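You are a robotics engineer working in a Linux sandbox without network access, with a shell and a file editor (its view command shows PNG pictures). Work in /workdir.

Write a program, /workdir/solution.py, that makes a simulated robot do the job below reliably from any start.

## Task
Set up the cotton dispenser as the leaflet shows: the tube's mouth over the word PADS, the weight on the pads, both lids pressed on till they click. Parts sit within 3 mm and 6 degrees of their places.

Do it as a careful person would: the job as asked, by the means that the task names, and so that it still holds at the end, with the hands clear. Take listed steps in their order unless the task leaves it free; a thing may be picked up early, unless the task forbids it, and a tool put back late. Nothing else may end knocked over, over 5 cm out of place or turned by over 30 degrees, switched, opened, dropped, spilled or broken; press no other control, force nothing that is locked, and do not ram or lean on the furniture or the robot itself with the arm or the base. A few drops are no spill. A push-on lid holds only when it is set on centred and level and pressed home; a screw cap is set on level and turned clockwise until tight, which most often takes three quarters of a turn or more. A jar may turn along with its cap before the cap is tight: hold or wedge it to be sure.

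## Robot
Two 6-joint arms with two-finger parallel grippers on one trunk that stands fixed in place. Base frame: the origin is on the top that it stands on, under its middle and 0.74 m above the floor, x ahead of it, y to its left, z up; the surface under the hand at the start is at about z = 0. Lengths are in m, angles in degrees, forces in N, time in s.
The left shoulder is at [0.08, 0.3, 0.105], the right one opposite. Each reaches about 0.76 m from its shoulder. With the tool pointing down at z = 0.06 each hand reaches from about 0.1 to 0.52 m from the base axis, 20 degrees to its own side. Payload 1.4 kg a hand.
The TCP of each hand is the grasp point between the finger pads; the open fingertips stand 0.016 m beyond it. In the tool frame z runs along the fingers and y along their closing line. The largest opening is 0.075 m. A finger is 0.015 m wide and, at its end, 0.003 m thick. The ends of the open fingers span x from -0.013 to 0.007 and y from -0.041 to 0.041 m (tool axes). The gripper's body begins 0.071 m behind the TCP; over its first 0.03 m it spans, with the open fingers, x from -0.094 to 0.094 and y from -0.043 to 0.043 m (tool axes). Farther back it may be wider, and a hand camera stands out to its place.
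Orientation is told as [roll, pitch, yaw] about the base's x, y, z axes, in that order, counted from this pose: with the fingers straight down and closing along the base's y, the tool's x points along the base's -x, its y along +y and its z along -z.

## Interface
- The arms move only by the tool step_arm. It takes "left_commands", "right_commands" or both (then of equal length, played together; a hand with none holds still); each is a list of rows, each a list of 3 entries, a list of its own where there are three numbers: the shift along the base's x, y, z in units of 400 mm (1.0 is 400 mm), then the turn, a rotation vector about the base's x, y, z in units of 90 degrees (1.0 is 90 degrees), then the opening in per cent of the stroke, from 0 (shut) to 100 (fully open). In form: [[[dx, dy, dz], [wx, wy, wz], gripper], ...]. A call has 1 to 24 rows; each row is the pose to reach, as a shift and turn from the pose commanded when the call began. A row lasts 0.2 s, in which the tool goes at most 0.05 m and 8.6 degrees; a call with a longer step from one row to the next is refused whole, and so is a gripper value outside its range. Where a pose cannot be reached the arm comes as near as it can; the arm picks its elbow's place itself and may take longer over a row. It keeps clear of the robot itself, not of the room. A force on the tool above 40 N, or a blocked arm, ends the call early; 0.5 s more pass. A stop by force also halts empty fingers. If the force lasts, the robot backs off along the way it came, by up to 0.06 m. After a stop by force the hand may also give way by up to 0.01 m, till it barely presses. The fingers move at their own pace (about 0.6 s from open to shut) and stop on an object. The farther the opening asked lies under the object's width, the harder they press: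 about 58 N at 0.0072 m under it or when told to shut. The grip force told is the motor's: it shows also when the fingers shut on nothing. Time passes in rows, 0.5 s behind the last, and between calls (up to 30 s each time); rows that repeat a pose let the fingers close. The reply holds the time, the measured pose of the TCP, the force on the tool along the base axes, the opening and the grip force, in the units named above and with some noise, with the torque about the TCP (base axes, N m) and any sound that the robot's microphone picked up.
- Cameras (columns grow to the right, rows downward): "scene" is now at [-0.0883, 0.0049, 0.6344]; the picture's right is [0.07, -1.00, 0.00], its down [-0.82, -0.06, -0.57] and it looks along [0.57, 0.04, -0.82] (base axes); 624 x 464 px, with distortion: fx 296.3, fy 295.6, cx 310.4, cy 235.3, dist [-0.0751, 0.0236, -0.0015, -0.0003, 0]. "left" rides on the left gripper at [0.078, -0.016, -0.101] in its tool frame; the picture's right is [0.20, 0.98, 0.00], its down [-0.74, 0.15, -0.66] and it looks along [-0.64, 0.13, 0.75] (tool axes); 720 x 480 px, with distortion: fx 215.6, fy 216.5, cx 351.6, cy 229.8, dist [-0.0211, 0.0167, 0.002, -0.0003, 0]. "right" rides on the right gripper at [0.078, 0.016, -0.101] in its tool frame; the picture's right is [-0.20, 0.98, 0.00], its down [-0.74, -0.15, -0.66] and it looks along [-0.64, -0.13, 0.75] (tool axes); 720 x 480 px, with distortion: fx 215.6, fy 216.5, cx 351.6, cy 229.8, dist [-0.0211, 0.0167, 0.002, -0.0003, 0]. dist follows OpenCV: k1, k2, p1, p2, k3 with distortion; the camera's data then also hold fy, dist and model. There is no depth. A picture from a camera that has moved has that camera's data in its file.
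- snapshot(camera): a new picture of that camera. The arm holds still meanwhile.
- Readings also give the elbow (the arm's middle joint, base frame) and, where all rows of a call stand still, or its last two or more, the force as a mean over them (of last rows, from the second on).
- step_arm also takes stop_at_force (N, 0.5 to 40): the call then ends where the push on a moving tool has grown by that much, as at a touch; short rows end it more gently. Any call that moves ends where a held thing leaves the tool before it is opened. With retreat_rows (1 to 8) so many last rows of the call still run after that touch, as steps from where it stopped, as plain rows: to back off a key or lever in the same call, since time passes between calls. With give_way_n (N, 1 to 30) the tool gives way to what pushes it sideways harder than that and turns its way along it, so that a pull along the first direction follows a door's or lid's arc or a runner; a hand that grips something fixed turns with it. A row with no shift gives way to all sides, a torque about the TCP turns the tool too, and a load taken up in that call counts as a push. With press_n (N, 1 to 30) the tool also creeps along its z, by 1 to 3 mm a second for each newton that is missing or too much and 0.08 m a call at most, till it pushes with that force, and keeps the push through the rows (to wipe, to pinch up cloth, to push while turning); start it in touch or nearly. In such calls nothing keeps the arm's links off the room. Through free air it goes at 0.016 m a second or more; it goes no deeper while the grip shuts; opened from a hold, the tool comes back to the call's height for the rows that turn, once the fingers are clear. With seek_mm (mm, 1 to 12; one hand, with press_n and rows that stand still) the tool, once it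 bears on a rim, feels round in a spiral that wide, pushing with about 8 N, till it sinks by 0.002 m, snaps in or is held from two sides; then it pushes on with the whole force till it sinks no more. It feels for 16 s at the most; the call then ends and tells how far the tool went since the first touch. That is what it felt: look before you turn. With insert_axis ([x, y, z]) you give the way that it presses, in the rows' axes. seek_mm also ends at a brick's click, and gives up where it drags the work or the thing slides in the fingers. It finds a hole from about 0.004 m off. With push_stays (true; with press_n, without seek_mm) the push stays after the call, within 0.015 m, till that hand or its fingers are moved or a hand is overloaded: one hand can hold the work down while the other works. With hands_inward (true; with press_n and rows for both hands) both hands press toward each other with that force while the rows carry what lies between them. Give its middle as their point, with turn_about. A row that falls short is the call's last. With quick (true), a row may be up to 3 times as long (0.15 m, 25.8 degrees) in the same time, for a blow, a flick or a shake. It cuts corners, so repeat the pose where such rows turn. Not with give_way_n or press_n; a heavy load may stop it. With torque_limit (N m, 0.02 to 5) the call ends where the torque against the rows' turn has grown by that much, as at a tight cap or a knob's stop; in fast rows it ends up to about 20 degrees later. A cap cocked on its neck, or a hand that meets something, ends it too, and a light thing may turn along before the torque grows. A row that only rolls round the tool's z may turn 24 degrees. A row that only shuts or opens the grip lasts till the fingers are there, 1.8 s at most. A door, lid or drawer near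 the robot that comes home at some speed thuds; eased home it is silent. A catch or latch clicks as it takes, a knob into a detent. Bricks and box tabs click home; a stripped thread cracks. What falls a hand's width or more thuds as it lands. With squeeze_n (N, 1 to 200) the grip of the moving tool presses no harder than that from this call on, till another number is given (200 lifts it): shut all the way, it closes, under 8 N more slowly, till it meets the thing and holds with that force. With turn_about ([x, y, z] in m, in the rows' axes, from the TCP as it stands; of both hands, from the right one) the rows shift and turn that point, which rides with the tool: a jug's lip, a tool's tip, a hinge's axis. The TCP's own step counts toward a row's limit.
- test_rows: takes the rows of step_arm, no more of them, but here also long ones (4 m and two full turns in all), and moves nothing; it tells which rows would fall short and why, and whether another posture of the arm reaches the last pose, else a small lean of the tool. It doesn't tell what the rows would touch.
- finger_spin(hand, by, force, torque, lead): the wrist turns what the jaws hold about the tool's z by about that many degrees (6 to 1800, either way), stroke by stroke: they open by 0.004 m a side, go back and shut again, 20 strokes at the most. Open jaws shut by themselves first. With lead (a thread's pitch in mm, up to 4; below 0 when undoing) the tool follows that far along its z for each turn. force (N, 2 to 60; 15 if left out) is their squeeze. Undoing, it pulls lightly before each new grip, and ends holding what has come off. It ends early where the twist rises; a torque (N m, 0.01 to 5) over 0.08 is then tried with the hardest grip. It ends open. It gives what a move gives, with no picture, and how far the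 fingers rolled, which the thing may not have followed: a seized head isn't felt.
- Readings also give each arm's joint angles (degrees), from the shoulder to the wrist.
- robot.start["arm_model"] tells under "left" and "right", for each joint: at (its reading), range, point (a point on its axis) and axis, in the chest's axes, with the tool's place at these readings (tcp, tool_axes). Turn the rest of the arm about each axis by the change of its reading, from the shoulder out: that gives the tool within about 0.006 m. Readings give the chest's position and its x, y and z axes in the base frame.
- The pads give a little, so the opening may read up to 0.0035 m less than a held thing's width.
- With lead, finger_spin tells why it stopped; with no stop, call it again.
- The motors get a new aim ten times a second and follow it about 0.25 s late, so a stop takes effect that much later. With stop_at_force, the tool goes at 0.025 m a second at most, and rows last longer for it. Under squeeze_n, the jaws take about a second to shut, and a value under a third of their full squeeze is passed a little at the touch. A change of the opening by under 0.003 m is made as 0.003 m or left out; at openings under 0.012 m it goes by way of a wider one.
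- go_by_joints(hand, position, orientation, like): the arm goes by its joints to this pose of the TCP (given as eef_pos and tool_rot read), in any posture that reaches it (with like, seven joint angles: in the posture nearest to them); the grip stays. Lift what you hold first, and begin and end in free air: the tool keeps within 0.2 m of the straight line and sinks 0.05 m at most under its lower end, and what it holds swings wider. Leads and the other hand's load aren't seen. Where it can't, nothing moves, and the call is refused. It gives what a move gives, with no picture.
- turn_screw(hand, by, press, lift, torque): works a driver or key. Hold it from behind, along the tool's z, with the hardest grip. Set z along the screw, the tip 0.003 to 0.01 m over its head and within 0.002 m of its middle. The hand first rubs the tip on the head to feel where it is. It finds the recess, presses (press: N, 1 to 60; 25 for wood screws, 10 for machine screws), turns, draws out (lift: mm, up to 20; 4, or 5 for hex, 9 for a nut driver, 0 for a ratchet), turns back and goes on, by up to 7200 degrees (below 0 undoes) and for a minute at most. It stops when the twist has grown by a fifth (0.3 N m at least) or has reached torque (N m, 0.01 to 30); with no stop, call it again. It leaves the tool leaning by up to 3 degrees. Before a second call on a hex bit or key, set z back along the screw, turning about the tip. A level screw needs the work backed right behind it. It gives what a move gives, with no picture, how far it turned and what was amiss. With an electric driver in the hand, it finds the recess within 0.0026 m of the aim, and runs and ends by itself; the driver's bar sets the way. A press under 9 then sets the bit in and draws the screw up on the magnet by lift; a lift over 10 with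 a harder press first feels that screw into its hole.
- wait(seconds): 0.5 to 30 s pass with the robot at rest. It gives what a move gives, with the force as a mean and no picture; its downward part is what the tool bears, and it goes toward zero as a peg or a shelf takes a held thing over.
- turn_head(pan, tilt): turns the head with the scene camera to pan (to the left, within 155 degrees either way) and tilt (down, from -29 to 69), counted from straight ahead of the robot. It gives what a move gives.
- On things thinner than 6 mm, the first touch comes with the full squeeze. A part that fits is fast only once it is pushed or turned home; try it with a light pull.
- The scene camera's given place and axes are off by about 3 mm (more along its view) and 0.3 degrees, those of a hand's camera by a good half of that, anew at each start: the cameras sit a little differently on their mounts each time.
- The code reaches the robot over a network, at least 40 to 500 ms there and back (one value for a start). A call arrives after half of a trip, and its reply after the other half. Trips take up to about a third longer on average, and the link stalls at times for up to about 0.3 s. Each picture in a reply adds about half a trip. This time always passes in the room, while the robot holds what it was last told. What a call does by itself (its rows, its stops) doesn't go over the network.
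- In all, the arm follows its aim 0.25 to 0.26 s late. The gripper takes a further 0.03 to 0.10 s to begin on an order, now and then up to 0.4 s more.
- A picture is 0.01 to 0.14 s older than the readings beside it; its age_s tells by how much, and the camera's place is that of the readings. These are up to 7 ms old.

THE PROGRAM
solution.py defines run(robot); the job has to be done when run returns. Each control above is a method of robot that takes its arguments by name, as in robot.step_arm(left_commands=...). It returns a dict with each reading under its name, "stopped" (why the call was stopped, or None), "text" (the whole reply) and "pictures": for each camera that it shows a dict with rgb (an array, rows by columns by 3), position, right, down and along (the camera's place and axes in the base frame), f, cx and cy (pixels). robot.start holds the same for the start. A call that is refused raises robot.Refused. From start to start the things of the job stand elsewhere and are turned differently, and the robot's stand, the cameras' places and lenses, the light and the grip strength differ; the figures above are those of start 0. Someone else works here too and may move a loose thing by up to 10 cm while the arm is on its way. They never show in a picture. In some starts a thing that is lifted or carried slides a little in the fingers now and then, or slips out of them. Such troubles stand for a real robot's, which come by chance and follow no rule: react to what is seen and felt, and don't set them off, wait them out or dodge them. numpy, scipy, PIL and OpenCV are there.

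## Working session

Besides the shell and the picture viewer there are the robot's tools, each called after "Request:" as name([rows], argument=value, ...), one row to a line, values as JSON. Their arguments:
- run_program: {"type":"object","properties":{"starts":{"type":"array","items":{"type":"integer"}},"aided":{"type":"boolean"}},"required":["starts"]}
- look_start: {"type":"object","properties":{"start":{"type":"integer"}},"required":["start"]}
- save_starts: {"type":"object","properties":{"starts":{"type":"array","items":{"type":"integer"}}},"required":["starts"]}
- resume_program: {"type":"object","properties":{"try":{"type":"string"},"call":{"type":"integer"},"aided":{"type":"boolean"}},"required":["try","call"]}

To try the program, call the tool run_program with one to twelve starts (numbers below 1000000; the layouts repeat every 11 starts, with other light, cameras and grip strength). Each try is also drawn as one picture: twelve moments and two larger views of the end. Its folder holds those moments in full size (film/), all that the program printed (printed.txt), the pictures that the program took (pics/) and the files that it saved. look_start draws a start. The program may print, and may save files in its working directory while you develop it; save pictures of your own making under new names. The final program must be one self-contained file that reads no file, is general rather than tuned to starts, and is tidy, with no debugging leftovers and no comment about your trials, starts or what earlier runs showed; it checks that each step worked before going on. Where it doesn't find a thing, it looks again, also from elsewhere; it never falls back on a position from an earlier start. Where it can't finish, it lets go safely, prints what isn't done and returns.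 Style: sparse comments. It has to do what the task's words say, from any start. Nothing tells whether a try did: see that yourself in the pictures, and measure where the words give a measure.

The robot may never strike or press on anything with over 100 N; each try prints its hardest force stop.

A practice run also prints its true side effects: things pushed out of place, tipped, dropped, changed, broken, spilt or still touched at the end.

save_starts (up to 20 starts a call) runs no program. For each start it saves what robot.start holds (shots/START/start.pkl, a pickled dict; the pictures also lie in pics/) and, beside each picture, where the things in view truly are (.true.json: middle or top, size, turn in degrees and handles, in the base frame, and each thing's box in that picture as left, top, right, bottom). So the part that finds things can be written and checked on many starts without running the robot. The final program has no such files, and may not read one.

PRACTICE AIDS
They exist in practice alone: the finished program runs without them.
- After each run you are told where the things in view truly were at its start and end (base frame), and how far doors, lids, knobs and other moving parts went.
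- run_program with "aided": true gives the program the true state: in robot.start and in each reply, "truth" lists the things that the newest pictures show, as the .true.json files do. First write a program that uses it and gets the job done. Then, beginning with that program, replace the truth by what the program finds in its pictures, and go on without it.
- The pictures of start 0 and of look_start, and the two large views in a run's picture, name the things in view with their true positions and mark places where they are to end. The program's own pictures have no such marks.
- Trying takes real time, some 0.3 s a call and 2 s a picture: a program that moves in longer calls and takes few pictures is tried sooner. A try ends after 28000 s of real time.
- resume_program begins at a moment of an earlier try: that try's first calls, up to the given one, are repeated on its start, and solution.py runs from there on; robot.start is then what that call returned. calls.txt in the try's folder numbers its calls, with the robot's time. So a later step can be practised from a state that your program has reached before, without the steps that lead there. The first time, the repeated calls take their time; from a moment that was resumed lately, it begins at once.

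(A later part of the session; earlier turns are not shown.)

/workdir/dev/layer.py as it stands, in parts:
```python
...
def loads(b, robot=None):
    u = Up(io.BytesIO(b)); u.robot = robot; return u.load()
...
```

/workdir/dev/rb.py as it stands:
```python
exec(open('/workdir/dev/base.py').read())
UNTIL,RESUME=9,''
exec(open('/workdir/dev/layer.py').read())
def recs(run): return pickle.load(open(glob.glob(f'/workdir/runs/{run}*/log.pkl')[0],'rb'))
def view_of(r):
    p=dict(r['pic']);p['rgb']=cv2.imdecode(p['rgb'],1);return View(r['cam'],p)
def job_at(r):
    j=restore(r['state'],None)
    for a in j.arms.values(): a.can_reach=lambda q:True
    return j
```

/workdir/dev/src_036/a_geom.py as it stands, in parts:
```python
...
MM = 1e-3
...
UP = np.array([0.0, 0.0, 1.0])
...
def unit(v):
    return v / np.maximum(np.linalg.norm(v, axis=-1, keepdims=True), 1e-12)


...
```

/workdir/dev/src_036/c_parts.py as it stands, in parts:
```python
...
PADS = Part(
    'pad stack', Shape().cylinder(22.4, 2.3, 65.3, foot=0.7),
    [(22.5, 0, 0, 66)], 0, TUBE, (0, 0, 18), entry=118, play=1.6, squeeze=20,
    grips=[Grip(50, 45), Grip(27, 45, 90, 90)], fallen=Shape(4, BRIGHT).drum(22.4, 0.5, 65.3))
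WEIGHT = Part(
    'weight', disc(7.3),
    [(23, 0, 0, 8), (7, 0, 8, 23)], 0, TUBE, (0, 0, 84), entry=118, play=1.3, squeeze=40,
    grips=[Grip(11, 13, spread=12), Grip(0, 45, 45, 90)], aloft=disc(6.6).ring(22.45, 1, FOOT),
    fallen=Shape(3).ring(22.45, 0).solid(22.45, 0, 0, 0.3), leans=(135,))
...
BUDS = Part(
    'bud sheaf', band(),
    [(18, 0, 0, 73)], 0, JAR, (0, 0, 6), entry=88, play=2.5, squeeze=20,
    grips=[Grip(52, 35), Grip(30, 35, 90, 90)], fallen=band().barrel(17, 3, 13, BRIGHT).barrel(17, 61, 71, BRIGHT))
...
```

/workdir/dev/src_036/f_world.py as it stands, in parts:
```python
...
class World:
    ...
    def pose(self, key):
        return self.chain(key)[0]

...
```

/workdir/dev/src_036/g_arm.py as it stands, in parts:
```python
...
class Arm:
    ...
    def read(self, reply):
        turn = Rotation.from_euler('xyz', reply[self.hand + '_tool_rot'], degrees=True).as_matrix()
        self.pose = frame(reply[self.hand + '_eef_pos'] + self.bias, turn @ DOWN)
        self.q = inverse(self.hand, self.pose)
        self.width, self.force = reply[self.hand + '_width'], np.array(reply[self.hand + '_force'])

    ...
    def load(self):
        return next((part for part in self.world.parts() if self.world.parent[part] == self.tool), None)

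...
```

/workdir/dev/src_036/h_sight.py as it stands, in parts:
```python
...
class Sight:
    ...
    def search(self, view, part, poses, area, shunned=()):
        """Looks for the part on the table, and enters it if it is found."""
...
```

```bash
cd /workdir; cat dev/layer.py; cat dev/build.sh; ls dev
```

```text
# ================================================================ dev layer
import pickle, time, io, traceback
np.set_printoptions(precision=2, suppress=True, linewidth=190)
ALLP = LEAFLETS + [BLOCK] + list(STEPS)
TN = {'dispenser block': BLOCK, 'pad tube': TUBE, 'cotton pad stack': PADS, 'steel weight': WEIGHT, 'round bamboo lid': ROUND_LID, 'square bud jar': JAR, 'cotton bud sheaf': BUDS, 'square bamboo lid': SQUARE_LID, 'toner bottle': TONER}
GRIPS = [g for p in STEPS for g in p.grips]
class D: bad = 0; out = None; n = 0; t = 0; truth = {}; t0 = time.time(); recs = []; job = None; last = None; pic = None
def L(*a):
    if D.out: print(f'[{D.n} {D.t:.0f}]', *a, file=D.out, flush=True)
class Pk(pickle.Pickler):
    def persistent_id(s, o):
        if isinstance(o, Part): return ALLP.index(o)
        if isinstance(o, Grip): return 100 + GRIPS.index(o)
        if isinstance(o, Spy): return -1
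class Up(pickle.Unpickler):
    robot = None
    def persistent_load(s, i): return s.robot if i < 0 else GRIPS[i - 100] if i >= 100 else ALLP[i] if i < len(ALLP) else "stub%d" % i
def dumps(o):
    f = io.BytesIO(); Pk(f).dump(o); return f.getvalue()
def loads(b, robot=None):
    u = Up(io.BytesIO(b)); u.robot = robot; return u.load()
def plain(o): return {k: v for k, v in vars(o).items() if k not in ('robot', 'world', 'arms', 'sight', 'planner', 'view', 'hands', 'scout', 'backdrops')}
def pieces(job): return dict(job=job, world=job.world, planner=job.planner, sight=job.sight, scout=job.scout, **job.arms)
def state(job): return dumps({k: plain(o) for k, o in pieces(job).items()})
def restore(b, robot):
    job = Job.__new__(Job); job.robot = robot; job.world = World(); job.arms = {}
    for h in SIDES:
        a = job.arms[h] = Arm.__new__(Arm); a.robot, a.world, a.clicks = robot, job.world, 0
    job.sight = Sight(robot, job.world, job.arms); job.planner = Planner(job.world, job.arms)
    job.hands = Hands(job.world, job.arms, job.planner); job.scout = Scout(robot, job.world, job.sight, job.planner, job.hands); job.heard = {}
    S = loads(b, robot)
    for k, o in pieces(job).items(): vars(o).update(S.get(k, {}))
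    return job
class Spy:
    def __init__(s, r): s.r = r; s.start = r.start; s.Refused = r.Refused; s.note(r.start)
    def note(s, rep):
        D.t = rep.get('time_s', D.t)
        tr = rep.get('truth') or []
        for t in (tr['things'] if isinstance(tr, dict) and 'things' in tr else tr):
            if isinstance(t, dict) and t.get('name') in TN:
                p = TN[t['name']]; o = D.truth.get(p); D.truth[p] = dict(t, n=D.n)
                if o and D.job and not isinstance(D.job.world.parent.get(p), (tuple, Part)) and np.linalg.norm(np.subtract(o['centre'], t['centre'])) > .006:
                    L('!! moved', p.name, o['centre'], t['centre'], 'tilt', t.get('tilt'), 'yaw', o['yaw'], t['yaw'])
    def __getattr__(s, name):
        def call(**kw):
            D.n += 1
            if time.time() - D.t0 > getattr(D, 'cap', 2300): L('CAP'); raise KeyboardInterrupt
            rep = getattr(s.r, name)(**kw); s.note(rep)
            if name == 'snapshot':
                D.pic = D.n
                p = dict(rep['pictures'][kw['camera']]); p['rgb'] = cv2.imencode('.png', np.asarray(p['rgb'], np.uint8))[1]
                D.recs.append(dict(n=D.n, kind='pic', cam=kw['camera'], pic=p, state=state(D.job), truth=dumps(D.truth)))
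            elif name != 'test_rows':
                D.last = rep
                D.recs.append(dict(n=D.n, kind=name, kw=kw, rep={k: v for k, v in rep.items() if k not in ('pictures', 'truth')}))
                odd = [l for l in rep['text'].split('\n') if not l.startswith(('time_s', 'left_', 'right_', 'chest', 'head', 'left joints', 'right joints', 'stops so far')) and l.strip()]
                if rep['stopped'] or odd: L('!!', name, odd)
                for h, a in D.job.arms.items() if D.job else ():
                    if a.load() and abs(rep[h + '_width'] - a.width) > .25 * MM and a.opening == 0: L('!! width', a.width, rep[h + '_width'], rep[h + '_grip_force'])
            elif 'fall short' in rep['text']: L('  short:', rep['text'][:170].replace('\n', ' '))
            return rep
        return call
def hook(cls, name):
    def deco(f):
        if hasattr(cls, name):
            orig = getattr(cls, name)
            setattr(cls, name, lambda s, *a, **k: f(lambda: orig(s, *a, **k), s, *a, **k))
    return deco
def mmdeg(v): return np.r_[v[:3] / MM, v[3:] / DEG]
def vs_truth(w, part):
    t = D.truth.get(part)
    if not t or part not in w.value: return ''
    T = w.pose(part); c = apply(T, UP * part.height / 2)
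    return 'err%s %s %.1f' % ('' if t['n'] == D.pic else '(old)', ((c - t['centre']) / MM).round(1), wrap(yaw_of(T) - t.get('yaw', 0) * DEG, part.period or 1e-6) / DEG)
FITS = []
@hook(View, 'fit')
def _(go, s, *a, **k):
    f = go(); FITS.append(f); return f
@hook(Sight, 'observe')
def _(go, s, view, part, *a, **k):
    FITS.clear(); M = s.world.relative(view.name, part)[0]; R = s.world.pose(part)[:3, :3]
    r = go(); d = untwist(inv(M) @ s.world.relative(view.name, part)[0])
    L('    obs', view.name, part.name, r, ' '.join('q%.2f s%.0f n%d' % (f.quality, f.strain, f.count) if f else '-' for f in FITS), 'd', mmdeg(np.r_[R @ d[:3], R @ d[3:]]).round(1), vs_truth(s.world, part))
    D.recs.append(dict(n=D.pic, kind='obs', part=ALLP.index(part), res=r, before=M, after=s.world.relative(view.name, part)[0], fits=[f and tuple(f) for f in FITS]))
    return r
@hook(Sight, 'search')
def _(go, s, view, part, *a, **k):
    t = time.time(); r = go(); L('  search', view.name, part.name, r, '%.1fs' % (time.time() - t), vs_truth(s.world, part)); return r
@hook(Sight, 'candidates')
def _(go, s, *a, **k):
    r = go(); L('    cands', [(round(float(c[0]), 2), *(c[1][:2, 3] * 1000).round().astype(int).tolist()) for c in r[:4]]); return r
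@hook(Sight, 'find_fingers')
def _(go, s, view):
    FITS.clear(); go(); L('fingers', view.name, [f and round(f.quality, 2) for f in FITS], mmdeg(untwist(s.world.value[view.name])))
@hook(Arm, 'follow')
def _(go, s, path, *a, **k):
    go(); L('   follow', s.hand, 'to', (s.q / DEG).round(), 'miss', (s.q - path[-1]) / DEG, 'mm', ((s.pose - forward(s.hand, np.array(path[-1])))[:3, 3] / MM).round(1), 'F', s.force)
@hook(Arm, 'stroke')
def _(go, s, goal, way):
    q = s.q; go(); L('   stroke', way.astype(int), 'by', (goal - q) / DEG, 'miss', (s.q - goal) / DEG)
@hook(Arm, 'bow')
def _(go, s, angle, push=0):
    q = s.q; go(); L('   bow %.2f push %.0f' % (angle / DEG, push), 'moved', (s.q - q) / DEG, 'F', s.force)
@hook(Arm, 'grip')
def _(go, s, *a, **k):
    go(); L('   grip', a, 'width %.1f' % (s.width / MM), D.last and D.last[s.hand + '_grip_force'])
@hook(Hands, 'trim')
def _(go, s, arm, key, goal, *a, **k):
    def e():
        e, J = s.miss(arm, key, goal); r = e - J[:, 1] * e[2] / J[2, 1]; r[2] = e[2]; return mmdeg(r)
    e0 = e(); r = go(); L('  trim', e0, '->', e()); return r
@hook(Hands, 'lower')
def _(go, s, arm, key, goal, *a, **k):
    r = go(); L('  lower rest', mmdeg(-s.miss(arm, key, goal)[0])); return r
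for nm in ('pick', 'insert', 'press', 'step', 'recover', 'set_down'):
    @hook(Job, nm)
    def _(go, s, *a, nm=nm, **k):
        part = next((x for x in a if isinstance(x, Part)), None)
        if nm == 'recover':
            D.bad += 1; open(f'ck_{D.n}.pkl', 'wb').write(state(s))
            if D.bad > getattr(D, "most", 7): raise KeyboardInterrupt
        L('==', nm, part and part.name, 'real %.0fs' % (time.time() - D.t0))
        if nm == 'step':
            open(f'ck_{D.n}.pkl', 'wb').write(state(s))
            if STEPS.index(part) >= UNTIL: raise KeyboardInterrupt
        try: r = go()
        except Trouble as t: L('TROUBLE', nm, t); raise
        if nm in ('insert', 'press') and part in D.truth and BLOCK in D.truth:
            b = D.truth[BLOCK]; t = D.truth[part]
            L('== true in block', (spin(2, -b['yaw'] * DEG) @ (np.array(t['centre']) - b['centre']) / MM).round(1), 'yaw', round(wrap((t.get('yaw', 0) - b['yaw']) * DEG, part.period or 1e-6) / DEG, 1), 'est in home', mmdeg(untwist(s.world.value[part])) if part in s.world.value else None)
        return r
_run, _init = run, Job.__init__
def run(robot):
    D.out = open('out.txt', 'w'); spy = Spy(robot)
    def init(s, r):
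        if RESUME:
            vars(s).update(vars(restore(open(RESUME, 'rb').read(), spy))); Job.begin = lambda s: s.recover() if any(a.load() for a in s.arms.values()) else None; D.n = int(RESUME.split('_')[-1][:-4])
        else: _init(s, r)
        D.job = s
    Job.__init__ = init
    try: _run(spy)
    except KeyboardInterrupt: pass
    except Exception: L(traceback.format_exc()); print(traceback.format_exc()[-90:])
    finally:
        L('END real %.0fs' % (time.time() - D.t0)); pickle.dump(D.recs, open('log.pkl', 'wb'))
#!/bin/bash
# usage: build.sh [until] [resume checkpoint] [extra file]
cd /workdir
{ cat src/*.py; echo; echo "UNTIL, RESUME = ${1:-9}, '${2:+/workdir/$2}'"; cat dev/layer.py; [ -n "$3" ] && cat $3; } > solution.py
python -c "import solution"
a1.py
a2.py
a3.py
a4.py
a5.py
a6.py
a7.py
audit.py
b1.py
b2.py
b3.py
b4.py
b5.py
ba.pkl
base.py
baseline_031.py
build.sh
c1.py
cal.py
crops.py
e1.py
e2.py
e3.py
e4.py
e5.py
e6.py
e7.py
ed.py
f1.py
f2.py
f3.py
f4.py
f5.py
f6.py
f7.py
f8.py
fd.py
fd_021.pkl
g1.py
g2.py
g3.py
g4.py
geo.py
h1.py
h2.py
h3.py
h4.py
h5.py
h6.py
j1.py
j1_jar.pkl
j2.py
j3.py
k1.pkl
k1.py
k2.py
l.sh
layer.py
lib0.py
lib1.py
mont.py
o.py
o2.py
o3.py
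o4.py
o5.py
o6.py
ov.sh
p1.py
p2.py
p3.py
p4.py
par.py
ps.py
q1.py
q2.py
q3.py
q4.py
qs.py
r84.py
r84b.py
r86.py
rb.py
s1.py
s2.py
s3.py
s4.py
smoke.py
src_030
src_031
src_033
src_034
src_036
t1.py
two.sh
v1.py
v2.py
x1.py
x2.py
x3.py
```

```bash
cd /workdir; grep -n "== " runs/036_start99/out.txt | tail -22; tail -30 runs/036_start99/printed.txt | cut -c1-200
```

```text
441:[202 467] == recover None real 949s
444:[207 502] == step jar real 970s
468:[215 522] == pick jar real 1134s
486:[230 581] == set_down jar real 1175s
510:[247 617] == pick jar real 1215s
525:[259 641] == insert jar real 1239s
564:[286 686] == true in block [ 5.5 -1.4 44. ] yaw 0.0 est in home [   6.23   -0.57   13.94    0.52    0.23 -179.91]
565:[286 686] == step bud sheaf real 1298s
570:[287 686] == pick bud sheaf real 1299s
586:[299 709] == insert bud sheaf real 1320s
623:[317 739] == true in block [ 3.9  1.2 42. ] yaw 0.0 est in home [ 1.93 -1.81  6.36 -0.1  -0.25 -6.97]
624:[317 739] == step square lid real 1378s
628:[318 739] == pick square lid real 1380s
647:[335 774] == insert square lid real 1420s
674:[351 800] == true in block [ 5.8  0.  96. ] yaw 0.0 est in home [-0.29 -0.38 82.38 -0.35  0.26 -0.12]
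675:[351 800] == press square lid real 1468s
691:[361 818] == true in block [ 6.3 -0.9 95. ] yaw 0.0 est in home [-0.3  -0.3  82.43 -0.34  0.23 -0.04]
692:[361 818] == step toner real 1489s
695:[362 818] == pick toner real 1491s
713:[377 849] == insert toner real 1525s
746:[399 886] == true in block [66.4  0.2 53. ] yaw -2.0 est in home [66.56  0.05 13.99 -0.2   0.08 -0.79]
747:[399 886] == recover None real 1587s
Setback: practice drop.
Setback: practice drop.
Setback: the jar is not where it was.
```

```bash
cd /workdir; sed -n 586,623p runs/036_start99/out.txt | cut -c1-210; cat > /tmp/b.py <<'E'
import glob,re,numpy as np
rows={}
for f in sorted(glob.glob('/workdir/runs/03[0-9]_*/out.txt')):
    last=None;cur={}
    for l in open(f):
        m=re.search(r'== (insert|press) (.*) real',l)
        if m: last=m.group(2)
        m=re.search(r'true in block \[(.*?)\] yaw (\S+)',l)
        if m: cur[last]=np.r_[np.array(m.group(1).split(),float),float(m.group(2))]
    for k,v in cur.items(): rows.setdefault(k,[]).append((f.split('/')[3],v))
for k,r in rows.items():
    V=np.array([v for _,v in r]);med=np.median(V,0);d=np.hypot(*(V-med)[:,:2].T)
    o=np.argsort(-d)[:5]
    print(k,len(V),med,'rms',np.sqrt((d**2).mean()).round(2),[(r[i][0][2:].replace('start',''),round(d[i],1)) for i in o],'yaw max',np.sort(np.abs(V[:,3]))[-4:])
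E
python /tmp/b.py
```

```text
[299 709] == insert bud sheaf real 1320s
[302 716]    follow right to [ 56.  31. -36. -31.  -1.  -4.] miss [ 0.08 -0.5   0.97 -0.52  0.05  0.16] mm [-1.2 -0.5 -0.7] F [-3.  -4.1 -4.2]
[303 716]     obs right block True q0.80 s2 n32 d [ 1.9  0.3  0.4  0.1 -0.2 -0.1] err [-3.7 -0.8  0.2] 0.1
[303 716]     obs right jar True q0.57 s1 n85 d [ 0.2  0.2 -0.2  0.2  0.2  0.1] err [-3.2 -1.4  0. ] 0.3
[303 716]     obs right bud sheaf True q0.76 s2 n47 q0.78 s1 n47 d [ 0.1  1.2 -0.1 -0.2  0.2 -0. ] err [-2.9 -0.4 -0.4] 0.0
[304 718]    follow right to [ 55.  29. -32. -35.  -1.  -4.] miss [-0.01 -0.14  0.03 -0.01 -0.23 -0.14] mm [ 0.4 -0.6  1. ] F [-0.4  0.1 -0.2]
[304 718]   trim [-0.8   0.43 -6.56  0.58 -0.27  0.26] -> [-0.8   0.43 -6.56  0.58 -0.27  0.26]
[305 718]     obs right block True q0.63 s5 n45 d [-1.3  0.7  0.   0.1  0.1  0. ] err [-3.7 -0.8  0.2] 0.1
[305 718]     obs right jar True q0.57 s1 n83 d [-0.   0.2 -0.2  0.   0.   0.2] err [-3.2 -1.3 -0.1] 0.4
[305 718]     obs right bud sheaf True q0.74 s0 n47 q0.77 s1 n47 d [ 0.1  0.1 -0.2 -0.2  0.2 -0. ] err [-3.3  0.7 -0.4] -0.0
[306 721]    stroke [ 0  0  0  0 -1  0] by [0.   0.   0.   0.   0.42 0.  ] miss [ 0.01 -0.05  0.13 -0.13  0.13 -0.06]
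[306 721]   trim [-1.62  0.62 -6.15  0.84 -0.25  0.38] -> [ 0.19 -0.85 -6.03  0.51 -0.61  0.11]
[307 721]     obs right block True q0.64 s0 n43 d [ 0.1 -0.1  0.1  0.  -0.  -0. ] err [-3.7 -0.8  0.2] 0.1
[307 721]     obs right jar True q0.54 s1 n84 d [ 0.1  0.1 -0.2  0.   0.   0.1] err [-3.1 -1.2 -0.2] 0.5
[307 721]     obs right bud sheaf True q0.79 s0 n47 q0.80 s0 n47 d [ 0.   0.  -0.1 -0.1  0.1 -0. ] err [-2.8  0.1 -0.4] 0.0
[307 721]   trim [ 0.32 -0.85 -6.28  0.67 -0.72  0.14] -> [ 0.32 -0.85 -6.28  0.67 -0.72  0.14]
[308 724]    bow 1.39 push 0 moved [ 0.11  1.87 -0.19 -0.02 -0.09 -0.03] F [-0.5 -2.6 -3.4]
[308 724]   lower rest [-0.32  1.8  -3.37 -1.42  1.16 -0.12]
[309 726]    follow right to [ 55.  28. -25. -41.  -0.  -4.] miss [ 0.01  0.47 -0.85  0.5   0.05 -0.26] mm [0.3 1.2 0.4] F [0.6 1.1 0.4]
[309 726]   lower rest [ 0.06  1.29  0.01  0.01  0.25 -0.17]
[310 730]    follow right to [ 55.  27. -15. -49.  -0.  -4.] miss [-0.08  0.1  -0.37  0.2   0.22 -0.18] mm [0.3 0.6 1.1] F [ 0.1  0.2 -1. ]
[310 730]   lower rest [ 0.15  0.94  1.1   0.26  0.2  -0.1 ]
[311 730]     obs right block True q0.62 s1 n68 d [ 0.5 -0.3  0.2  0.1 -0.1  0. ] err [-3.7 -0.8  0.2] 0.1
[311 730]     obs right jar True q0.39 s0 n80 d [ 0.1  0.1 -0.1  0.   0.  -0. ] err [-3.  -1.1 -0.2] 0.4
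[311 730]     obs right bud sheaf True q0.76 s0 n47 q0.77 s0 n47 d [ 0.1  0.  -0.   0.  -0.   0. ] err [-2.9  0.7 -0.6] -0.0
[312 732]    stroke [ 0  0  0 -1  0 -1] by [0.   0.   0.   0.09 0.   0.42] miss [ 0.03  0.03 -0.09  0.17 -0.04  0.25]
[313 734]    stroke [ 0  0  0 -1  0 -1] by [ 0.    0.    0.   -0.1   0.   -0.16] miss [ 0.1  -0.05  0.07 -0.12 -0.07  0.09]
[313 734]   trim [ 0.2  -0.74  0.   -0.19 -0.22  0.09] -> [ 0.24 -0.53 -0.16  0.09  0.11 -0.48]
[314 734]     obs right block True q0.62 s5 n69 d [-0.5  0.4  0.2  0.1  0.   0. ] err [-3.7 -0.8  0.2] 0.1
[314 734]     obs right jar True q0.39 s1 n79 d [ 0.   0.2 -0.2 -0.  -0.  -0.1] err [-3.  -0.1 -0.3] 0.4
[314 734]     obs right bud sheaf True q0.74 s0 n47 q0.76 s0 n47 d [-0.  -0.   0.1  0.  -0.   0. ] err [-2.7  0.2 -0.5] -0.0
[314 734]   trim [-0.16  0.03  0.    0.12  0.1  -0.56] -> [-0.16  0.03  0.    0.12  0.1  -0.56]
[315 736]    grip (0.043000000000000003,) width 43.4 0.1
[316 739]    follow right to [ 55.  28. -27. -39.  -0.  -3.] miss [ 0.01  0.27 -0.66  0.19  0.04  0.08] mm [0.7 1.3 1.5] F [ 0.8  0.6 -1.2]
[317 739]     obs right block True q0.64 s2 n48 d [-1.2  0.2  0.1  0.1  0.1  0. ] err [-3.7 -0.8  0.2] 0.1
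[317 739]     obs right jar True q0.64 s0 n94 d [ 0.1  0.1 -0.2  0.   0.   0. ] err [-2.9 -0.  -0.4] 0.4
[317 739]     obs right bud sheaf True q0.56 s4 n51 d [ 2.7  0.9  0.3  0.2 -0.3  0. ] err [-3.5 -0.3  0.5] 0.0
[317 739] == true in block [ 3.9  1.2 42. ] yaw 0.0 est in home [ 1.93 -1.81  6.36 -0.1  -0.25 -6.97]
tube 69 [-61.8  -0.5  59.    0. ] rms 0.84 [('0_40', np.float64(1.7)), ('0_42', np.float64(1.5)), ('3_74', np.float64(1.5)), ('4_85', np.float64(1.5)), ('5_97', np.float64(1.5))] yaw max [1. 1. 1. 1.]
pad stack 69 [-61.7  -0.1  51.    0. ] rms 1.23 [('3_75', np.float64(2.6)), ('6_104', np.float64(2.5)), ('3_74', np.float64(2.4)), ('2_56', np.float64(2.3)), ('2_66', np.float64(2.0))] yaw max [0. 0. 0. 0.]
weight 68 [-62.   -0.5  95.    0. ] rms 1.29 [('0_42', np.float64(2.4)), ('0_46', np.float64(2.3)), ('4_88', np.float64(2.1)), ('2_62', np.float64(2.0)), ('4_83', np.float64(1.9))] yaw max [0. 0. 0. 0.]
round lid 68 [-61.8   -0.25 125.     0.  ] rms 0.81 [('0_40', np.float64(1.8)), ('5_93', np.float64(1.3)), ('5_86', np.float64(1.3)), ('3_75', np.float64(1.3)), ('6_108', np.float64(1.3))] yaw max [0. 0. 0. 0.]
jar 65 [ 6.1 -0.2 44.   1. ] rms 0.65 [('4_80', np.float64(1.5)), ('6_99', np.float64(1.3)), ('5_96', np.float64(1.3)), ('2_65', np.float64(1.2)), ('4_87', np.float64(1.2))] yaw max [1. 1. 2. 2.]
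bud sheaf 65 [ 6.1 -0.2 42.   0. ] rms 1.09 [('6_99', np.float64(2.6)), ('0_41', np.float64(2.3)), ('4_80', np.float64(2.2)), ('3_75', np.float64(2.1)), ('2_64', np.float64(2.1))] yaw max [0. 0. 0. 0.]
square lid 65 [ 6.1  0.  95.   1. ] rms 0.77 [('3_73', np.float64(1.3)), ('2_65', np.float64(1.3)), ('5_95', np.float64(1.3)), ('2_63', np.float64(1.2)), ('4_74', np.float64(1.2))] yaw max [1. 1. 1. 1.]
toner 64 [ 6.62e+01  5.00e-02  5.30e+01 -1.00e+00] rms 0.76 [('4_80', np.float64(1.8)), ('4_85', np.float64(1.4)), ('2_62', np.float64(1.3)), ('2_63', np.float64(1.2)), ('5_96', np.float64(1.2))] yaw max [2. 2. 2. 3.]
```

```bash
cd /workdir; cat dev/base.py; cat > dev/u1.py <<'E'
exec(open('/workdir/dev/rb.py').read())
import sys
PART={'buds':BUDS,'pads':PADS,'weight':WEIGHT}[sys.argv[1]]
out=[]
for d in sorted(glob.glob('/workdir/runs/0%s_*'%sys.argv[2])):
    if not glob.glob(d+'/log.pkl'): continue
    R=pickle.load(open(d+'/log.pkl','rb'));pics=[r for r in R if r['kind']=='pic']
    txt=open(d+'/out.txt').read()
    import re
    m=list(re.finditer(r'\[(\d+) \d+\] == insert '+PART.name+r'.*?\[(\d+) \d+\] == true in block',txt,re.S))
    if not m: continue
    n=int(m[-1].group(2));k=[i for i,r in enumerate(pics) if r['n']==n]
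    if not k or k[0]+1>=len(pics): continue
    k=k[0];a,b,c=pics[k-1:k+2]
    ja,jc=job_at(a),job_at(c);ta,tb=loads(a['truth']),loads(b['truth'])
    if a['cam']=='scene' or PART not in jc.world.value: continue
    T=ja.world.pose((a['cam'],'tool'));y=unit(T[:3,1]*[1,1,0]);x=np.cross(y,UP);A=np.array([x,y])
    tilt=np.degrees(np.arcsin(T[:3,2]@x))
    mv=A@(np.array(tb[PART]['centre'])-ta[PART]['centre'])/MM
    tru=A@(np.array(tb[PART]['centre'])-tb[PART.home]['centre'])/MM
    est=A@(jc.world.pose(PART)-jc.world.pose(PART.home))[:3,3]/MM
    lean=np.degrees(A@ja.world.pose(PART)[:3,2])
    out.append(np.r_[tilt,mv,tru,est,lean]);print(d[14:],a['cam'],out[-1].round(1),ta[PART].get('tilt'))
out=np.array(out);print(out.mean(0),out.std(0))
E
time python dev/u1.py buds '3[0-9]'
```

```text
import pickle,sys,time,glob,json
for f in sorted(glob.glob('/workdir/src/*.py')): exec(compile(open(f).read(),f,'exec'))
np.set_printoptions(precision=2,suppress=True,linewidth=170)
TN={'dispenser block':BLOCK,'pad tube':TUBE,'cotton pad stack':PADS,'steel weight':WEIGHT,'round bamboo lid':ROUND_LID,'square bud jar':JAR,'cotton bud sheaf':BUDS,'square bamboo lid':SQUARE_LID,'toner bottle':TONER,'dispenser leaflet':LEAFLETS[0]}
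def shot_truth(s):
    T={}
    for c in ('scene','left','right'):
        for t in json.load(open(f'/workdir/shots/{s}/pics/000_{c}.true.json'))['things']:
            if t['name'] in TN: T[TN[t['name']]]=upright(*t['centre'][:2],0,t['yaw']*DEG)
    return T
def sheet(tiles,cols,name='a'):
    h=max(t.shape[0] for t in tiles);w=max(t.shape[1] for t in tiles)
    W=np.zeros((h*((len(tiles)+cols-1)//cols),w*cols,3),np.uint8)
    for k,t in enumerate(tiles):W[k//cols*h:k//cols*h+t.shape[0],k%cols*w:k%cols*w+t.shape[1]]=t
    cv2.imwrite(f'/workdir/v/{name}.png',W)
def draw(v,items,s=3,crop=True,size=None,r=9):
    im=np.clip(v.rgb[...,::-1]*110/v.level,0,255).astype(np.uint8)
    im[v.covered>0,2]=im[v.covered>0,2]//2+50
    A=np.vstack([v.project(apply(M,v.outline(sh,M,masked=False)[:,:3])) for sh,M in items]+[np.zeros((0,2))])
    if crop and len(A): lo=np.maximum(A.min(0)-12,0).astype(int);hi=np.minimum(A.max(0)+12,v.size).astype(int)
    else: lo=v.size*0;hi=v.size
    if size: s=size/(hi-lo).max()
    im=cv2.resize(im[lo[1]:hi[1],lo[0]:hi[0]],None,fx=s,fy=s,interpolation=cv2.INTER_CUBIC)
    for u in A[:len(A)*(r>0)]: cv2.circle(im,tuple(np.round(((u-lo+.5)*s-.5)*8).astype(int)),r,(0,255,255),-1,cv2.LINE_AA,3)
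    return im
def scatter(x,y,bad,s=None,size=520):
    im=np.full((size,size,3),255,np.uint8);lo=np.array([x.min(),y.min()]);hi=np.array([x.max(),y.max()])
    for i in range(len(x)):
        u=(np.array([x[i],y[i]])-lo)/(hi-lo)*(size-60)+40
        cv2.circle(im,(int(u[0]),size-int(u[1])),int(3 if s is None else s[i]),(0,0,255) if bad[i] else (0,160,0),-1)
    for t in np.linspace(0,1,6):
        v=lo+(hi-lo)*t;k=int(t*(size-60)+40)
        cv2.putText(im,'%.3g'%v[0],(k-15,size-10),0,.35,0);cv2.putText(im,'%.3g'%v[1],(0,size-k),0,.35,0)
    return im
030_start40 left [39.3  0.   0.  -0.8  0.6 -0.   0.4  0.5 -0.1] 0
030_start41 right [35.8  4.  -1.1  2.  -0.   0.  -0.  -0.6 -0.7] 2
030_start42 right [39.4  0.   0.  -0.9 -0.3 -0.3  0.2  1.   0.1] 0
030_start43 right [29.7  1.   0.3 -1.2  0.7  0.  -0.   0.4 -0.2] 1
030_start44 right [35.5  0.   0.  -2.   1.  -0.5  0.9  0.3 -0.3] 1
030_start45 right [34.   0.   0.  -0.8 -0.6 -0.5 -0.6  0.6  0.2] 0
030_start46 right [33.5  0.   0.  -0.9  1.1 -0.5  0.2  0.7  0.3] 0
030_start47 right [43.9  0.   0.  -1.4  0.4 -0.4  0.2  0.5 -0.2] 0
030_start48 right [39.7  3.1 -0.3  2.2 -0.5  1.2  0.1 -0.   0.1] 1
030_start49 right [33.7  0.   0.  -0.5  0.9 -0.7  0.4  0.4  0. ] 0
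030_start50 right [34.1  0.   0.  -0.5  0.9 -0.1  0.1  0.6  0.1] 1
032_start55 right [34.8  0.6 -0.8  0.   0.  -0.5  0.4  0.3 -0.2] 1
032_start56 right [34.4  0.   0.  -0.6  0.8  0.2  0.3  0.4 -0.2] 1
032_start57 right [33.6  0.   0.   0.   0.   0.3  0.4  0.5 -0.1] 0
032_start58 right [43.9 -0.9 -0.5 -0.5  0.9  0.1  0.8  0.3 -0.3] 0
032_start59 right [38.5  0.   0.  -1.2  0.8  0.3  0.5  0.4  0.6] 0
032_start60 right [33.9 -0.9 -0.5 -1.4  0.4 -0.3  0.2  0.3 -0.4] 0
032_start61 right [34.2  0.   0.   0.   0.   0.  -0.   0.6 -0. ] 1
032_start62 left [38.5  0.   0.   0.6  0.8 -0.3  0.4 -0.1 -0.1] 0
032_start63 right [33.   0.   0.   0.   0.   0.  -0.   0.5  0.1] 1
032_start64 right [38.6 -1.9 -0.7 -2.2  0.2 -1.1  0.6  1.1  0.4] 1
032_start65 right [28.2  0.   0.   0.3 -0.9  0.  -0.   0.6 -0.3] 0
032_start66 right [34.1  0.   0.  -0.8 -0.6 -0.4 -0.5  0.5  0.2] 0
033_start67 right [34.2  0.   0.   0.8  0.6  0.4  0.4  0.2 -0.4] 1
033_start68 right [33.8  0.   0.   1.  -0.2  0.4  0.6  0.3  0.6] 1
033_start69 right [49.9  0.   0.  -0.5  0.9 -0.2  0.7  0.3 -0. ] 0
033_start70 right [38.9 -0.8 -1.2 -0.8 -1.2 -0.1 -0.3  0.5  0.5] 1
033_start71 right [33.7  0.   0.  -0.9 -0.5  0.3 -0.7  0.5 -0.2] 1
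033_start72 right [34.   0.   0.   0.   0.   0.4  0.1  0.2  0.1] 0
033_start73 left [38.7  0.   0.   0.   0.  -0.8 -0.2  0.4  0.1] 0
033_start75 right [39.5  1.5  1.7  1.5  1.7  1.8  1.   0.4 -0.5] 1
033_start76 right [27.4  0.   0.   1.   0.3 -0.   0.9  0.2 -0.2] 0
033_start77 right [34.6  0.   0.  -0.8 -0.6 -0.1 -0.2  0.3 -0.1] 1
033_start78 right [33.7  0.   0.  -0.6  0.8  0.5  0.6  0.3 -0.3] 0
034_start73 left [38.9  0.   0.  -1.4 -0.2  0.   0.  -0.1  0.2] 0
034_start74 right [33.8  0.   0.   0.   0.  -0.5 -0.3  0.6 -0.3] 0
034_start79 right [33.6  0.   0.   1.   1.  -0.1  0.3  0.5  0. ] 0
034_start80 right [44.3 -1.8  1.3 -2.3  2.2 -1.7  1.3  0.7 -0.3] 1
034_start81 right [38.3  0.2 -1.   0.   0.   0.5  0.3  0.4  0.7] 0
034_start82 right [33.3  0.   0.   0.4  1.4 -0.   0.5  0.4 -0.2] 1
034_start83 right [33.4  0.   0.   0.   0.  -0.1  0.5  0.4 -0.5] 1
034_start84 left [39.  -0.8  0.6  0.6  0.8  0.2  0.1  0.3 -0.2] 1
034_start85 right [33.3  0.   0.   0.   1.   0.5  0.6  0.3 -0. ] 0
034_start87 right [29.3  0.   0.   1.   0.3  0.8 -0.2  0.7 -0.1] 0
034_start88 right [34.1  0.8  0.6  0.8  0.6 -0.1  0.5  0.6  0.1] 0
035_start73 left [39.7  0.8 -0.6 -0.6 -0.8  0.   0.  -0.5  0.8] 1
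035_start86 right [39.5  0.   0.  -0.9 -0.4 -0.   0.   0.4 -0. ] 0
035_start89 right [34.1 -0.6  0.8  0.   0.  -0.1 -0.3  0.4 -0. ] 0
035_start90 right [33.8  0.   0.   0.1  1.   0.   0.   0.3  0.2] 0
035_start91 right [43.9  0.   0.   0.   0.   0.3 -0.2  0.6 -0.3] 0
035_start92 right [39.4  0.   0.   0.8  1.2  0.8  0.5  0.8  0.1] 0
035_start93 right [33.7  0.   0.  -0.4 -1.4  0.4 -0.8  0.3 -0.4] 0
035_start94 right [33.6  0.   0.   0.   0.   0.2  0.5  0.   0. ] 0
035_start95 left [37.9  0.   0.   0.   0.   0.2 -0.3  0.3 -0.3] 1
035_start96 right [33.7 -0.  -1.  -1.   0.  -0.6  0.4  0.6  0.2] 0
035_start97 right [38.8  0.   0.   0.   0.  -0.4  0.1  0.3  0.4] 0
036_start100 right [33.6 -1.4  0.2 -2.2 -0.3 -1.5 -0.   0.3  0.2] 1
036_start101 right [34.1 -0.1 -1.   1.  -0.1  0.   0.  -0.3  0.5] 179
036_start102 right [48.1  0.   0.  -0.5  0.9 -0.1  0.7  0.2 -0.1] 179
036_start103 right [38.3  0.   0.   0.   0.  -0.3 -0.1  0.1  0.7] 0
036_start104 right [35.2  0.   0.   0.   0.  -0.4  0.2  0.4 -0. ] 1
036_start105 right [34.1  0.   0.   0.   0.  -0.3  0.4  0.5 -0.3] 0
036_start107 right [33.3  0.   0.   0.   0.   0.3  0.   0.7 -0. ] 0
036_start108 right [38.8  0.   0.  -0.9 -0.4  0.   0.2  0.2  0.2] 0
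036_start99 right [34.4  2.6 -1.8  2.6 -1.8  2.2 -1.6  0.4  0.1] 0
[36.18  0.08 -0.07 -0.18  0.2  -0.01  0.17  0.37 -0.  ] [4.18 0.87 0.5  0.97 0.71 0.59 0.46 0.28 0.31]
real	0m4.659s
user	0m1.719s
sys	0m2.089s
```

```bash
cd /workdir; python - <<'E'
import json
for t in json.load(open('shots/0/pics/000_scene.true.json'))['things']:
    if any(k in t['name'] for k in ('bud','square')): print(t)
E
grep -h "grip (0, 20)" runs/03[2-6]*/out.txt | awk '{print $7}' | sort -n | uniq -c | awk '{printf "%s:%s ",$2,$1}'; echo; for r in 030_start41 030_start48 033_start75 034_start80 032_start64 036_start100; do echo $r; awk '/== insert bud/{f=1} f{print} /true in block/{f=0}' runs/$r/out.txt | grep -v "obs .* block" | tail -12 | cut -c1-190; done
```

```text
{'name': 'square bud jar', 'centre': [0.499, -0.148, 0.044], 'size': [0.048, 0.048, 0.088], 'yaw': -88.0, 'tilt': 0, 'foot_top_z': [0.0, 0.088], 'box': [368, 170, 394, 204]}
{'name': 'cotton bud sheaf', 'centre': [0.426, -0.297, 0.037], 'size': [0.036, 0.036, 0.073], 'yaw': -82.0, 'tilt': 0, 'foot_top_z': [0.0, 0.073], 'box': [427, 199, 449, 226]}
{'name': 'square bamboo lid', 'centre': [0.207, -0.197, 0.014], 'size': [0.048, 0.048, 0.028], 'yaw': -89.0, 'tilt': 0, 'foot_top_z': [0.0, 0.028], 'box': [395, 281, 419, 302]}
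34.2:5 34.3:13 34.4:18 34.5:6 34.6:13 34.7:6 34.8:2 35.0:1 43.1:1 43.2:3 43.5:3 43.6:2 43.7:5 43.8:3 43.9:20 44.0:17 44.1:13 44.2:4 
030_start41
[283 564]     obs right jar True q0.44 s0 n54 d [ 0.  -0.1  0.1 -0.   0.1  0. ] err [ 3.1  0.6 -0.5] 0.0
[283 564]     obs right bud sheaf True q0.51 s1 n52 q0.56 s1 n52 d [-0.1  1.1 -0.1  0.7  0.3 -0. ] err [ 4.3  2.2 -1. ] -0.0
[284 566]    stroke [ 0  0  0  0 -1 -1] by [ 0.    0.    0.    0.   -0.46 -1.13] miss [-0.05  0.07 -0.14  0.13  0.26  0.1 ]
[284 566]   trim [-0.01 -0.99  0.   -0.93 -0.1  -0.87] -> [ 0.31 -0.35  0.02 -0.79 -0.58  0.13]
[285 566]     obs right jar True q0.48 s0 n54 d [ 0.1 -0.   0.1  0.   0.  -0. ] err [ 3.2  0.6 -0.4] 0.0
[285 566]     obs right bud sheaf True q0.52 s0 n52 q0.53 s1 n52 d [ 0.1  0.1 -0.3 -0.3 -0.1 -0. ] err [ 4.6  2.9 -1.3] -0.0
[285 566]   trim [-0.17 -0.34  0.   -0.43 -0.33  0.15] -> [-0.17 -0.34  0.   -0.43 -0.33  0.15]
[286 568]    grip (0.043000000000000003,) width 43.2 0.0
[287 571]    follow right to [ 55.  28. -27. -31.  19.  30.] miss [-0.1   0.2  -0.82  0.32  0.12  0.15] mm [1.3 0.9 2.7] F [0.6 1.3 0.9]
[288 571]     obs right jar True q0.62 s1 n66 d [-0.1  0.2 -0.2  0.   0.   0. ] err [ 3.1  0.7 -0.4] 0.0
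[288 571]     obs right bud sheaf None q0.45 s2 n52 d [0. 0. 0. 0. 0. 0.] err [ 3.1 -1.3  0.1] 0.0
[288 571] == true in block [ 4.1  1.  42. ] yaw -0.0 est in home [   0.      0.      6.     -0.     -0.   -127.66]
030_start48
[217 397]    follow right to [ 48.  34. -32. -38.  19.  22.] miss [ 0.05  0.36 -0.56  0.36 -0.09 -0.01] mm [ 0.3  0.6 -0.3] F [3.2 3.6 2. ]
[217 397]   lower rest [ 0.15  0.37 -0.53 -0.14  0.08  0.  ]
[218 400]    follow right to [ 48.  32. -22. -46.  19.  22.] miss [ 0.01  0.16 -0.2   0.1  -0.02  0.06] mm [ 0.3  0.3 -0.3] F [1.6 1.4 1.3]
[218 400]   lower rest [ 0.26  0.2  -0.23 -0.02 -0.    0.06]
[219 400]     obs right jar True q0.48 s1 n53 d [ 0.2 -0.2  0.1 -0.   0.1 -0. ] err [ 1.8  0.5 -0.3] 0.2
[219 400]     obs right bud sheaf True q0.61 s0 n50 q0.61 s0 n50 d [-0.1  0.  -0.   0.   0.1 -0. ] err [ 2.   1.9 -1.2] -0.0
[219 400]   trim [-0.28 -0.38  0.    0.06  0.02 -0.05] -> [-0.28 -0.38  0.    0.06  0.02 -0.05]
[220 402]    grip (0.043000000000000003,) width 43.5 0.0
[221 404]    follow right to [ 48.  34. -35. -35.  19.  22.] miss [-0.04  0.27 -0.72  0.46  0.02  0.03] mm [0.6 0.2 1.2] F [1.2 0.9 0.1]
[222 404]     obs right jar True q0.72 s1 n66 d [-0.1  0.3 -0.3 -0.   0.   0. ] err [ 1.8  0.6 -0.4] 0.2
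[222 404]     obs right bud sheaf True q0.45 s1 n50 d [ 0.2  1.3 -0.1  0.   0.1  0. ] err [ 1.  -0.2  0.1] 0.0
[222 404] == true in block [ 4.9  1.1 42. ] yaw -0.0 est in home [  1.04  -0.68   5.97   0.06   0.02 -67.37]
033_start75
[243 467]     obs right bud sheaf True q0.65 s0 n49 q0.68 s0 n49 d [ 0.1  0.2 -0.1 -0.   0.  -0. ] err [ 0.5 -0.5  0. ] -0.0
[244 469]    stroke [0 0 0 0 0 1] by [ 0.    0.    0.    0.    0.   -0.91] miss [-0.01  0.02 -0.06  0.04 -0.06  0.15]
[245 471]    stroke [0 0 0 0 0 1] by [ 0.    0.    0.    0.    0.   -0.41] miss [-0.03  0.05 -0.11  0.09  0.09  0.06]
[245 471]   trim [-1.34  0.38  0.   -0.02  0.25  0.2 ] -> [-0.13 -0.09 -0.21 -0.26 -0.47  1.08]
[246 471]     obs right jar True q0.33 s1 n83 d [ 0.1 -0.1  0.  -0.   0.1 -0. ] err [ 0.3 -0.4 -0.3] -0.3
[246 471]     obs right bud sheaf True q0.66 s0 n49 q0.67 s0 n49 d [ 0.1  0.1 -0.1 -0.  -0.  -0. ] err [0.8 0.1 0.3] 0.0
[246 471]   trim [-0.09 -0.33  0.   -0.19 -0.34  1.07] -> [-0.09 -0.33  0.   -0.19 -0.34  1.07]
[247 473]    grip (0.043000000000000003,) width 43.3 0.0
[248 476]    follow right to [ 47.  31. -29. -40.  15.  19.] miss [-0.09 -0.19  0.18 -0.83  0.12  0.07] mm [2.  1.4 2.2] F [-4.9 -4.6 -4.1]
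[249 476]     obs right jar True q0.52 s1 n94 d [-0.1  0.2 -0.2 -0.1  0.1 -0. ] err [ 0.3 -0.3 -0.4] -0.3
[249 476]     obs right bud sheaf True q0.48 s2 n50 d [-0.3  2.1 -0.3  0.1 -0.1  0. ] err [ 1.  -0.3 -0.1] 0.0
[249 476] == true in block [ 4.  -0.6 42. ] yaw -0.0 est in home [  2.01   0.01   5.83  -0.09  -0.05 -23.57]
034_start80
[236 523]   lower rest [-1.71 -3.45 -4.3  -2.38  1.27  0.18]
[237 528]    follow right to [ 61.  39. -30. -57.   3.   4.] miss [-0.04 -0.03 -0.74  0.78  0.25 -0.21] mm [-0.6 -0.2  3.5] F [ 0.  -1.6  0.1]
[238 530]    bow 0.45 push 0 moved [ 0.03  0.49  0.12 -0.11 -0.04 -0.05] F [-0.8 -3.  -2.4]
[238 530]   lower rest [-1.39  0.01 -1.68 -0.26  0.5   0.04]
[239 530]     obs right jar True q0.30 s0 n79 d [-0.   0.1 -0.1  0.  -0.   0. ] err [-1.3  1.3 -0.4] 0.0
[239 530]     obs right bud sheaf True q0.71 s0 n52 q0.70 s0 n52 d [ 0.   0.1  0.   0.  -0.   0. ] err [ 0.1  1.6 -0.6] 0.0
[239 530]   trim [ 0.1  -0.2   0.    0.08 -0.54  0.12] -> [ 0.1  -0.2   0.    0.08 -0.54  0.12]
[240 533]    grip (0.043000000000000003,) width 43.5 0.0
[241 536]    follow right to [ 61.  43. -46. -45.   3.   4.] miss [ 0.07  0.75 -1.47  0.43  0.12  0.06] mm [0.4 2.8 1.5] F [3.9 5.5 2.6]
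[242 536]     obs right jar True q0.61 s1 n94 d [ 0.   0.1 -0.3 -0.  -0.1 -0.1] err [-1.4  1.3 -0.5] -0.0
[242 536]     obs right bud sheaf True q0.63 s3 n46 d [-2.  -0.9 -1.1  0.3 -0.3 -0. ] err [-0.5  1.2 -1.2] -0.0
[242 536] == true in block [ 6.9 -2.2 42. ] yaw -0.0 est in home [-1.96 -0.84  4.84  0.1  -0.38 44.9 ]
032_start64
[231 400]     obs right jar True q0.41 s1 n80 d [-0.  -0.1  0.3 -0.   0.1 -0. ] err [ 2.5  2.9 -0.1] 0.1
[231 400]     obs right bud sheaf True q0.75 s0 n48 q0.75 s0 n48 d [ 0.  0.  0. -0.  0. -0.] err [3.4 3.6 0.4] -0.0
[232 402]    stroke [0 0 0 0 1 1] by [ 0.    0.    0.    0.   -0.42  0.82] miss [ 0.04  0.11 -0.21  0.15 -0.13 -0.19]
[232 402]   trim [ 2.52 -1.33  0.    0.36 -0.59 -0.67] -> [ 0.15 -0.06  0.15  0.82  0.08 -0.87]
[233 402]     obs right jar True q0.40 s0 n80 d [ 0. -0. -0.  0.  0. -0.] err [ 2.6  2.9 -0. ] 0.1
[233 402]     obs right bud sheaf True q0.70 s0 n48 q0.73 s0 n48 d [ 0.   0.1 -0.1 -0.1  0.  -0. ] err [3.6 3.5 0.1] -0.0
[233 402]   trim [ 0.05  0.11 -0.    0.9   0.04 -0.91] -> [ 0.05  0.11 -0.    0.9   0.04 -0.91]
[234 403]    grip (0.043000000000000003,) width 42.4 0.0
[235 406]    follow right to [ 47.  32. -29. -39.  15.  21.] miss [-0.07  0.33 -0.44  0.47  0.06  0.08] mm [ 0.3 -0.4 -1. ] F [-1.4 -1.9 -1.1]
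[236 406]     obs right jar True q0.62 s1 n94 d [ 0.   0.1 -0.1 -0.1  0.1  0.1] err [ 2.6  3.  -0.1] -0.8
[236 406]     obs right bud sheaf True q0.66 s2 n46 d [-1.  -0.9 -0.4  0.5 -0.2  0. ] err [ 2.5  3.8 -0. ] -0.0
[236 406] == true in block [ 7.9 -1.3 42. ] yaw -0.0 est in home [ -0.69   1.14   5.55  -0.15  -0.44 -21.63]
036_start100
[400 854]    stroke [ 0  0  0 -1  1  0] by [ 0.    0.    0.    0.18 -0.48  0.  ] miss [ 0.07 -0.07  0.14 -0.09  0.11 -0.03]
[401 855]    stroke [0 0 0 0 1 0] by [ 0.    0.    0.    0.   -0.26  0.  ] miss [ 0.02 -0.01 -0.    0.01  0.16 -0.02]
[402 857]    stroke [0 0 0 0 1 0] by [ 0.   0.   0.   0.  -0.2  0. ] miss [-0.03  0.02 -0.05  0.03  0.22  0.02]
[402 857]   trim [ 0.95 -1.87  0.   -0.07 -0.08 -0.38] -> [ 0.55 -0.27  0.24  0.27  0.13 -0.16]
[403 857]     obs right jar True q0.36 s0 n81 d [-0.   0.1 -0.   0.  -0.   0. ] err [6.6 0.4 0.1] 0.6
[403 857]     obs right bud sheaf True q0.59 s0 n51 q0.59 s0 n51 d [-0. -0. -0. -0.  0.  0.] err [ 6.5  1.6 -0.1] 0.0
[403 857]   trim [ 0.2   0.19 -0.    0.5   0.08 -0.17] -> [ 0.2   0.19 -0.    0.5   0.08 -0.17]
[404 859]    grip (0.043000000000000003,) width 43.5 0.0
[405 861]    follow right to [ 52.  36. -39. -29.   1.   4.] miss [ 0.02 -0.12  0.35 -0.22  0.04  0.07] mm [-0.3  0.  -0.6] F [-1.1 -1.7 -0.9]
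[406 861]     obs right jar True q0.49 s0 n94 d [-0.   0.  -0.1 -0.1  0.   0. ] err [6.6 0.5 0.1] 0.6
[406 861]     obs right bud sheaf True q0.46 s2 n52 d [-0.9 -1.2 -0.7  0.3 -0.2 -0. ] err [ 6.6  1.1 -0.1] 0.0
[406 861] == true in block [ 7.5 -1.1 42. ] yaw -0.0 est in home [  1.38  -0.57   5.32   0.41  -0.01 150.08]
```

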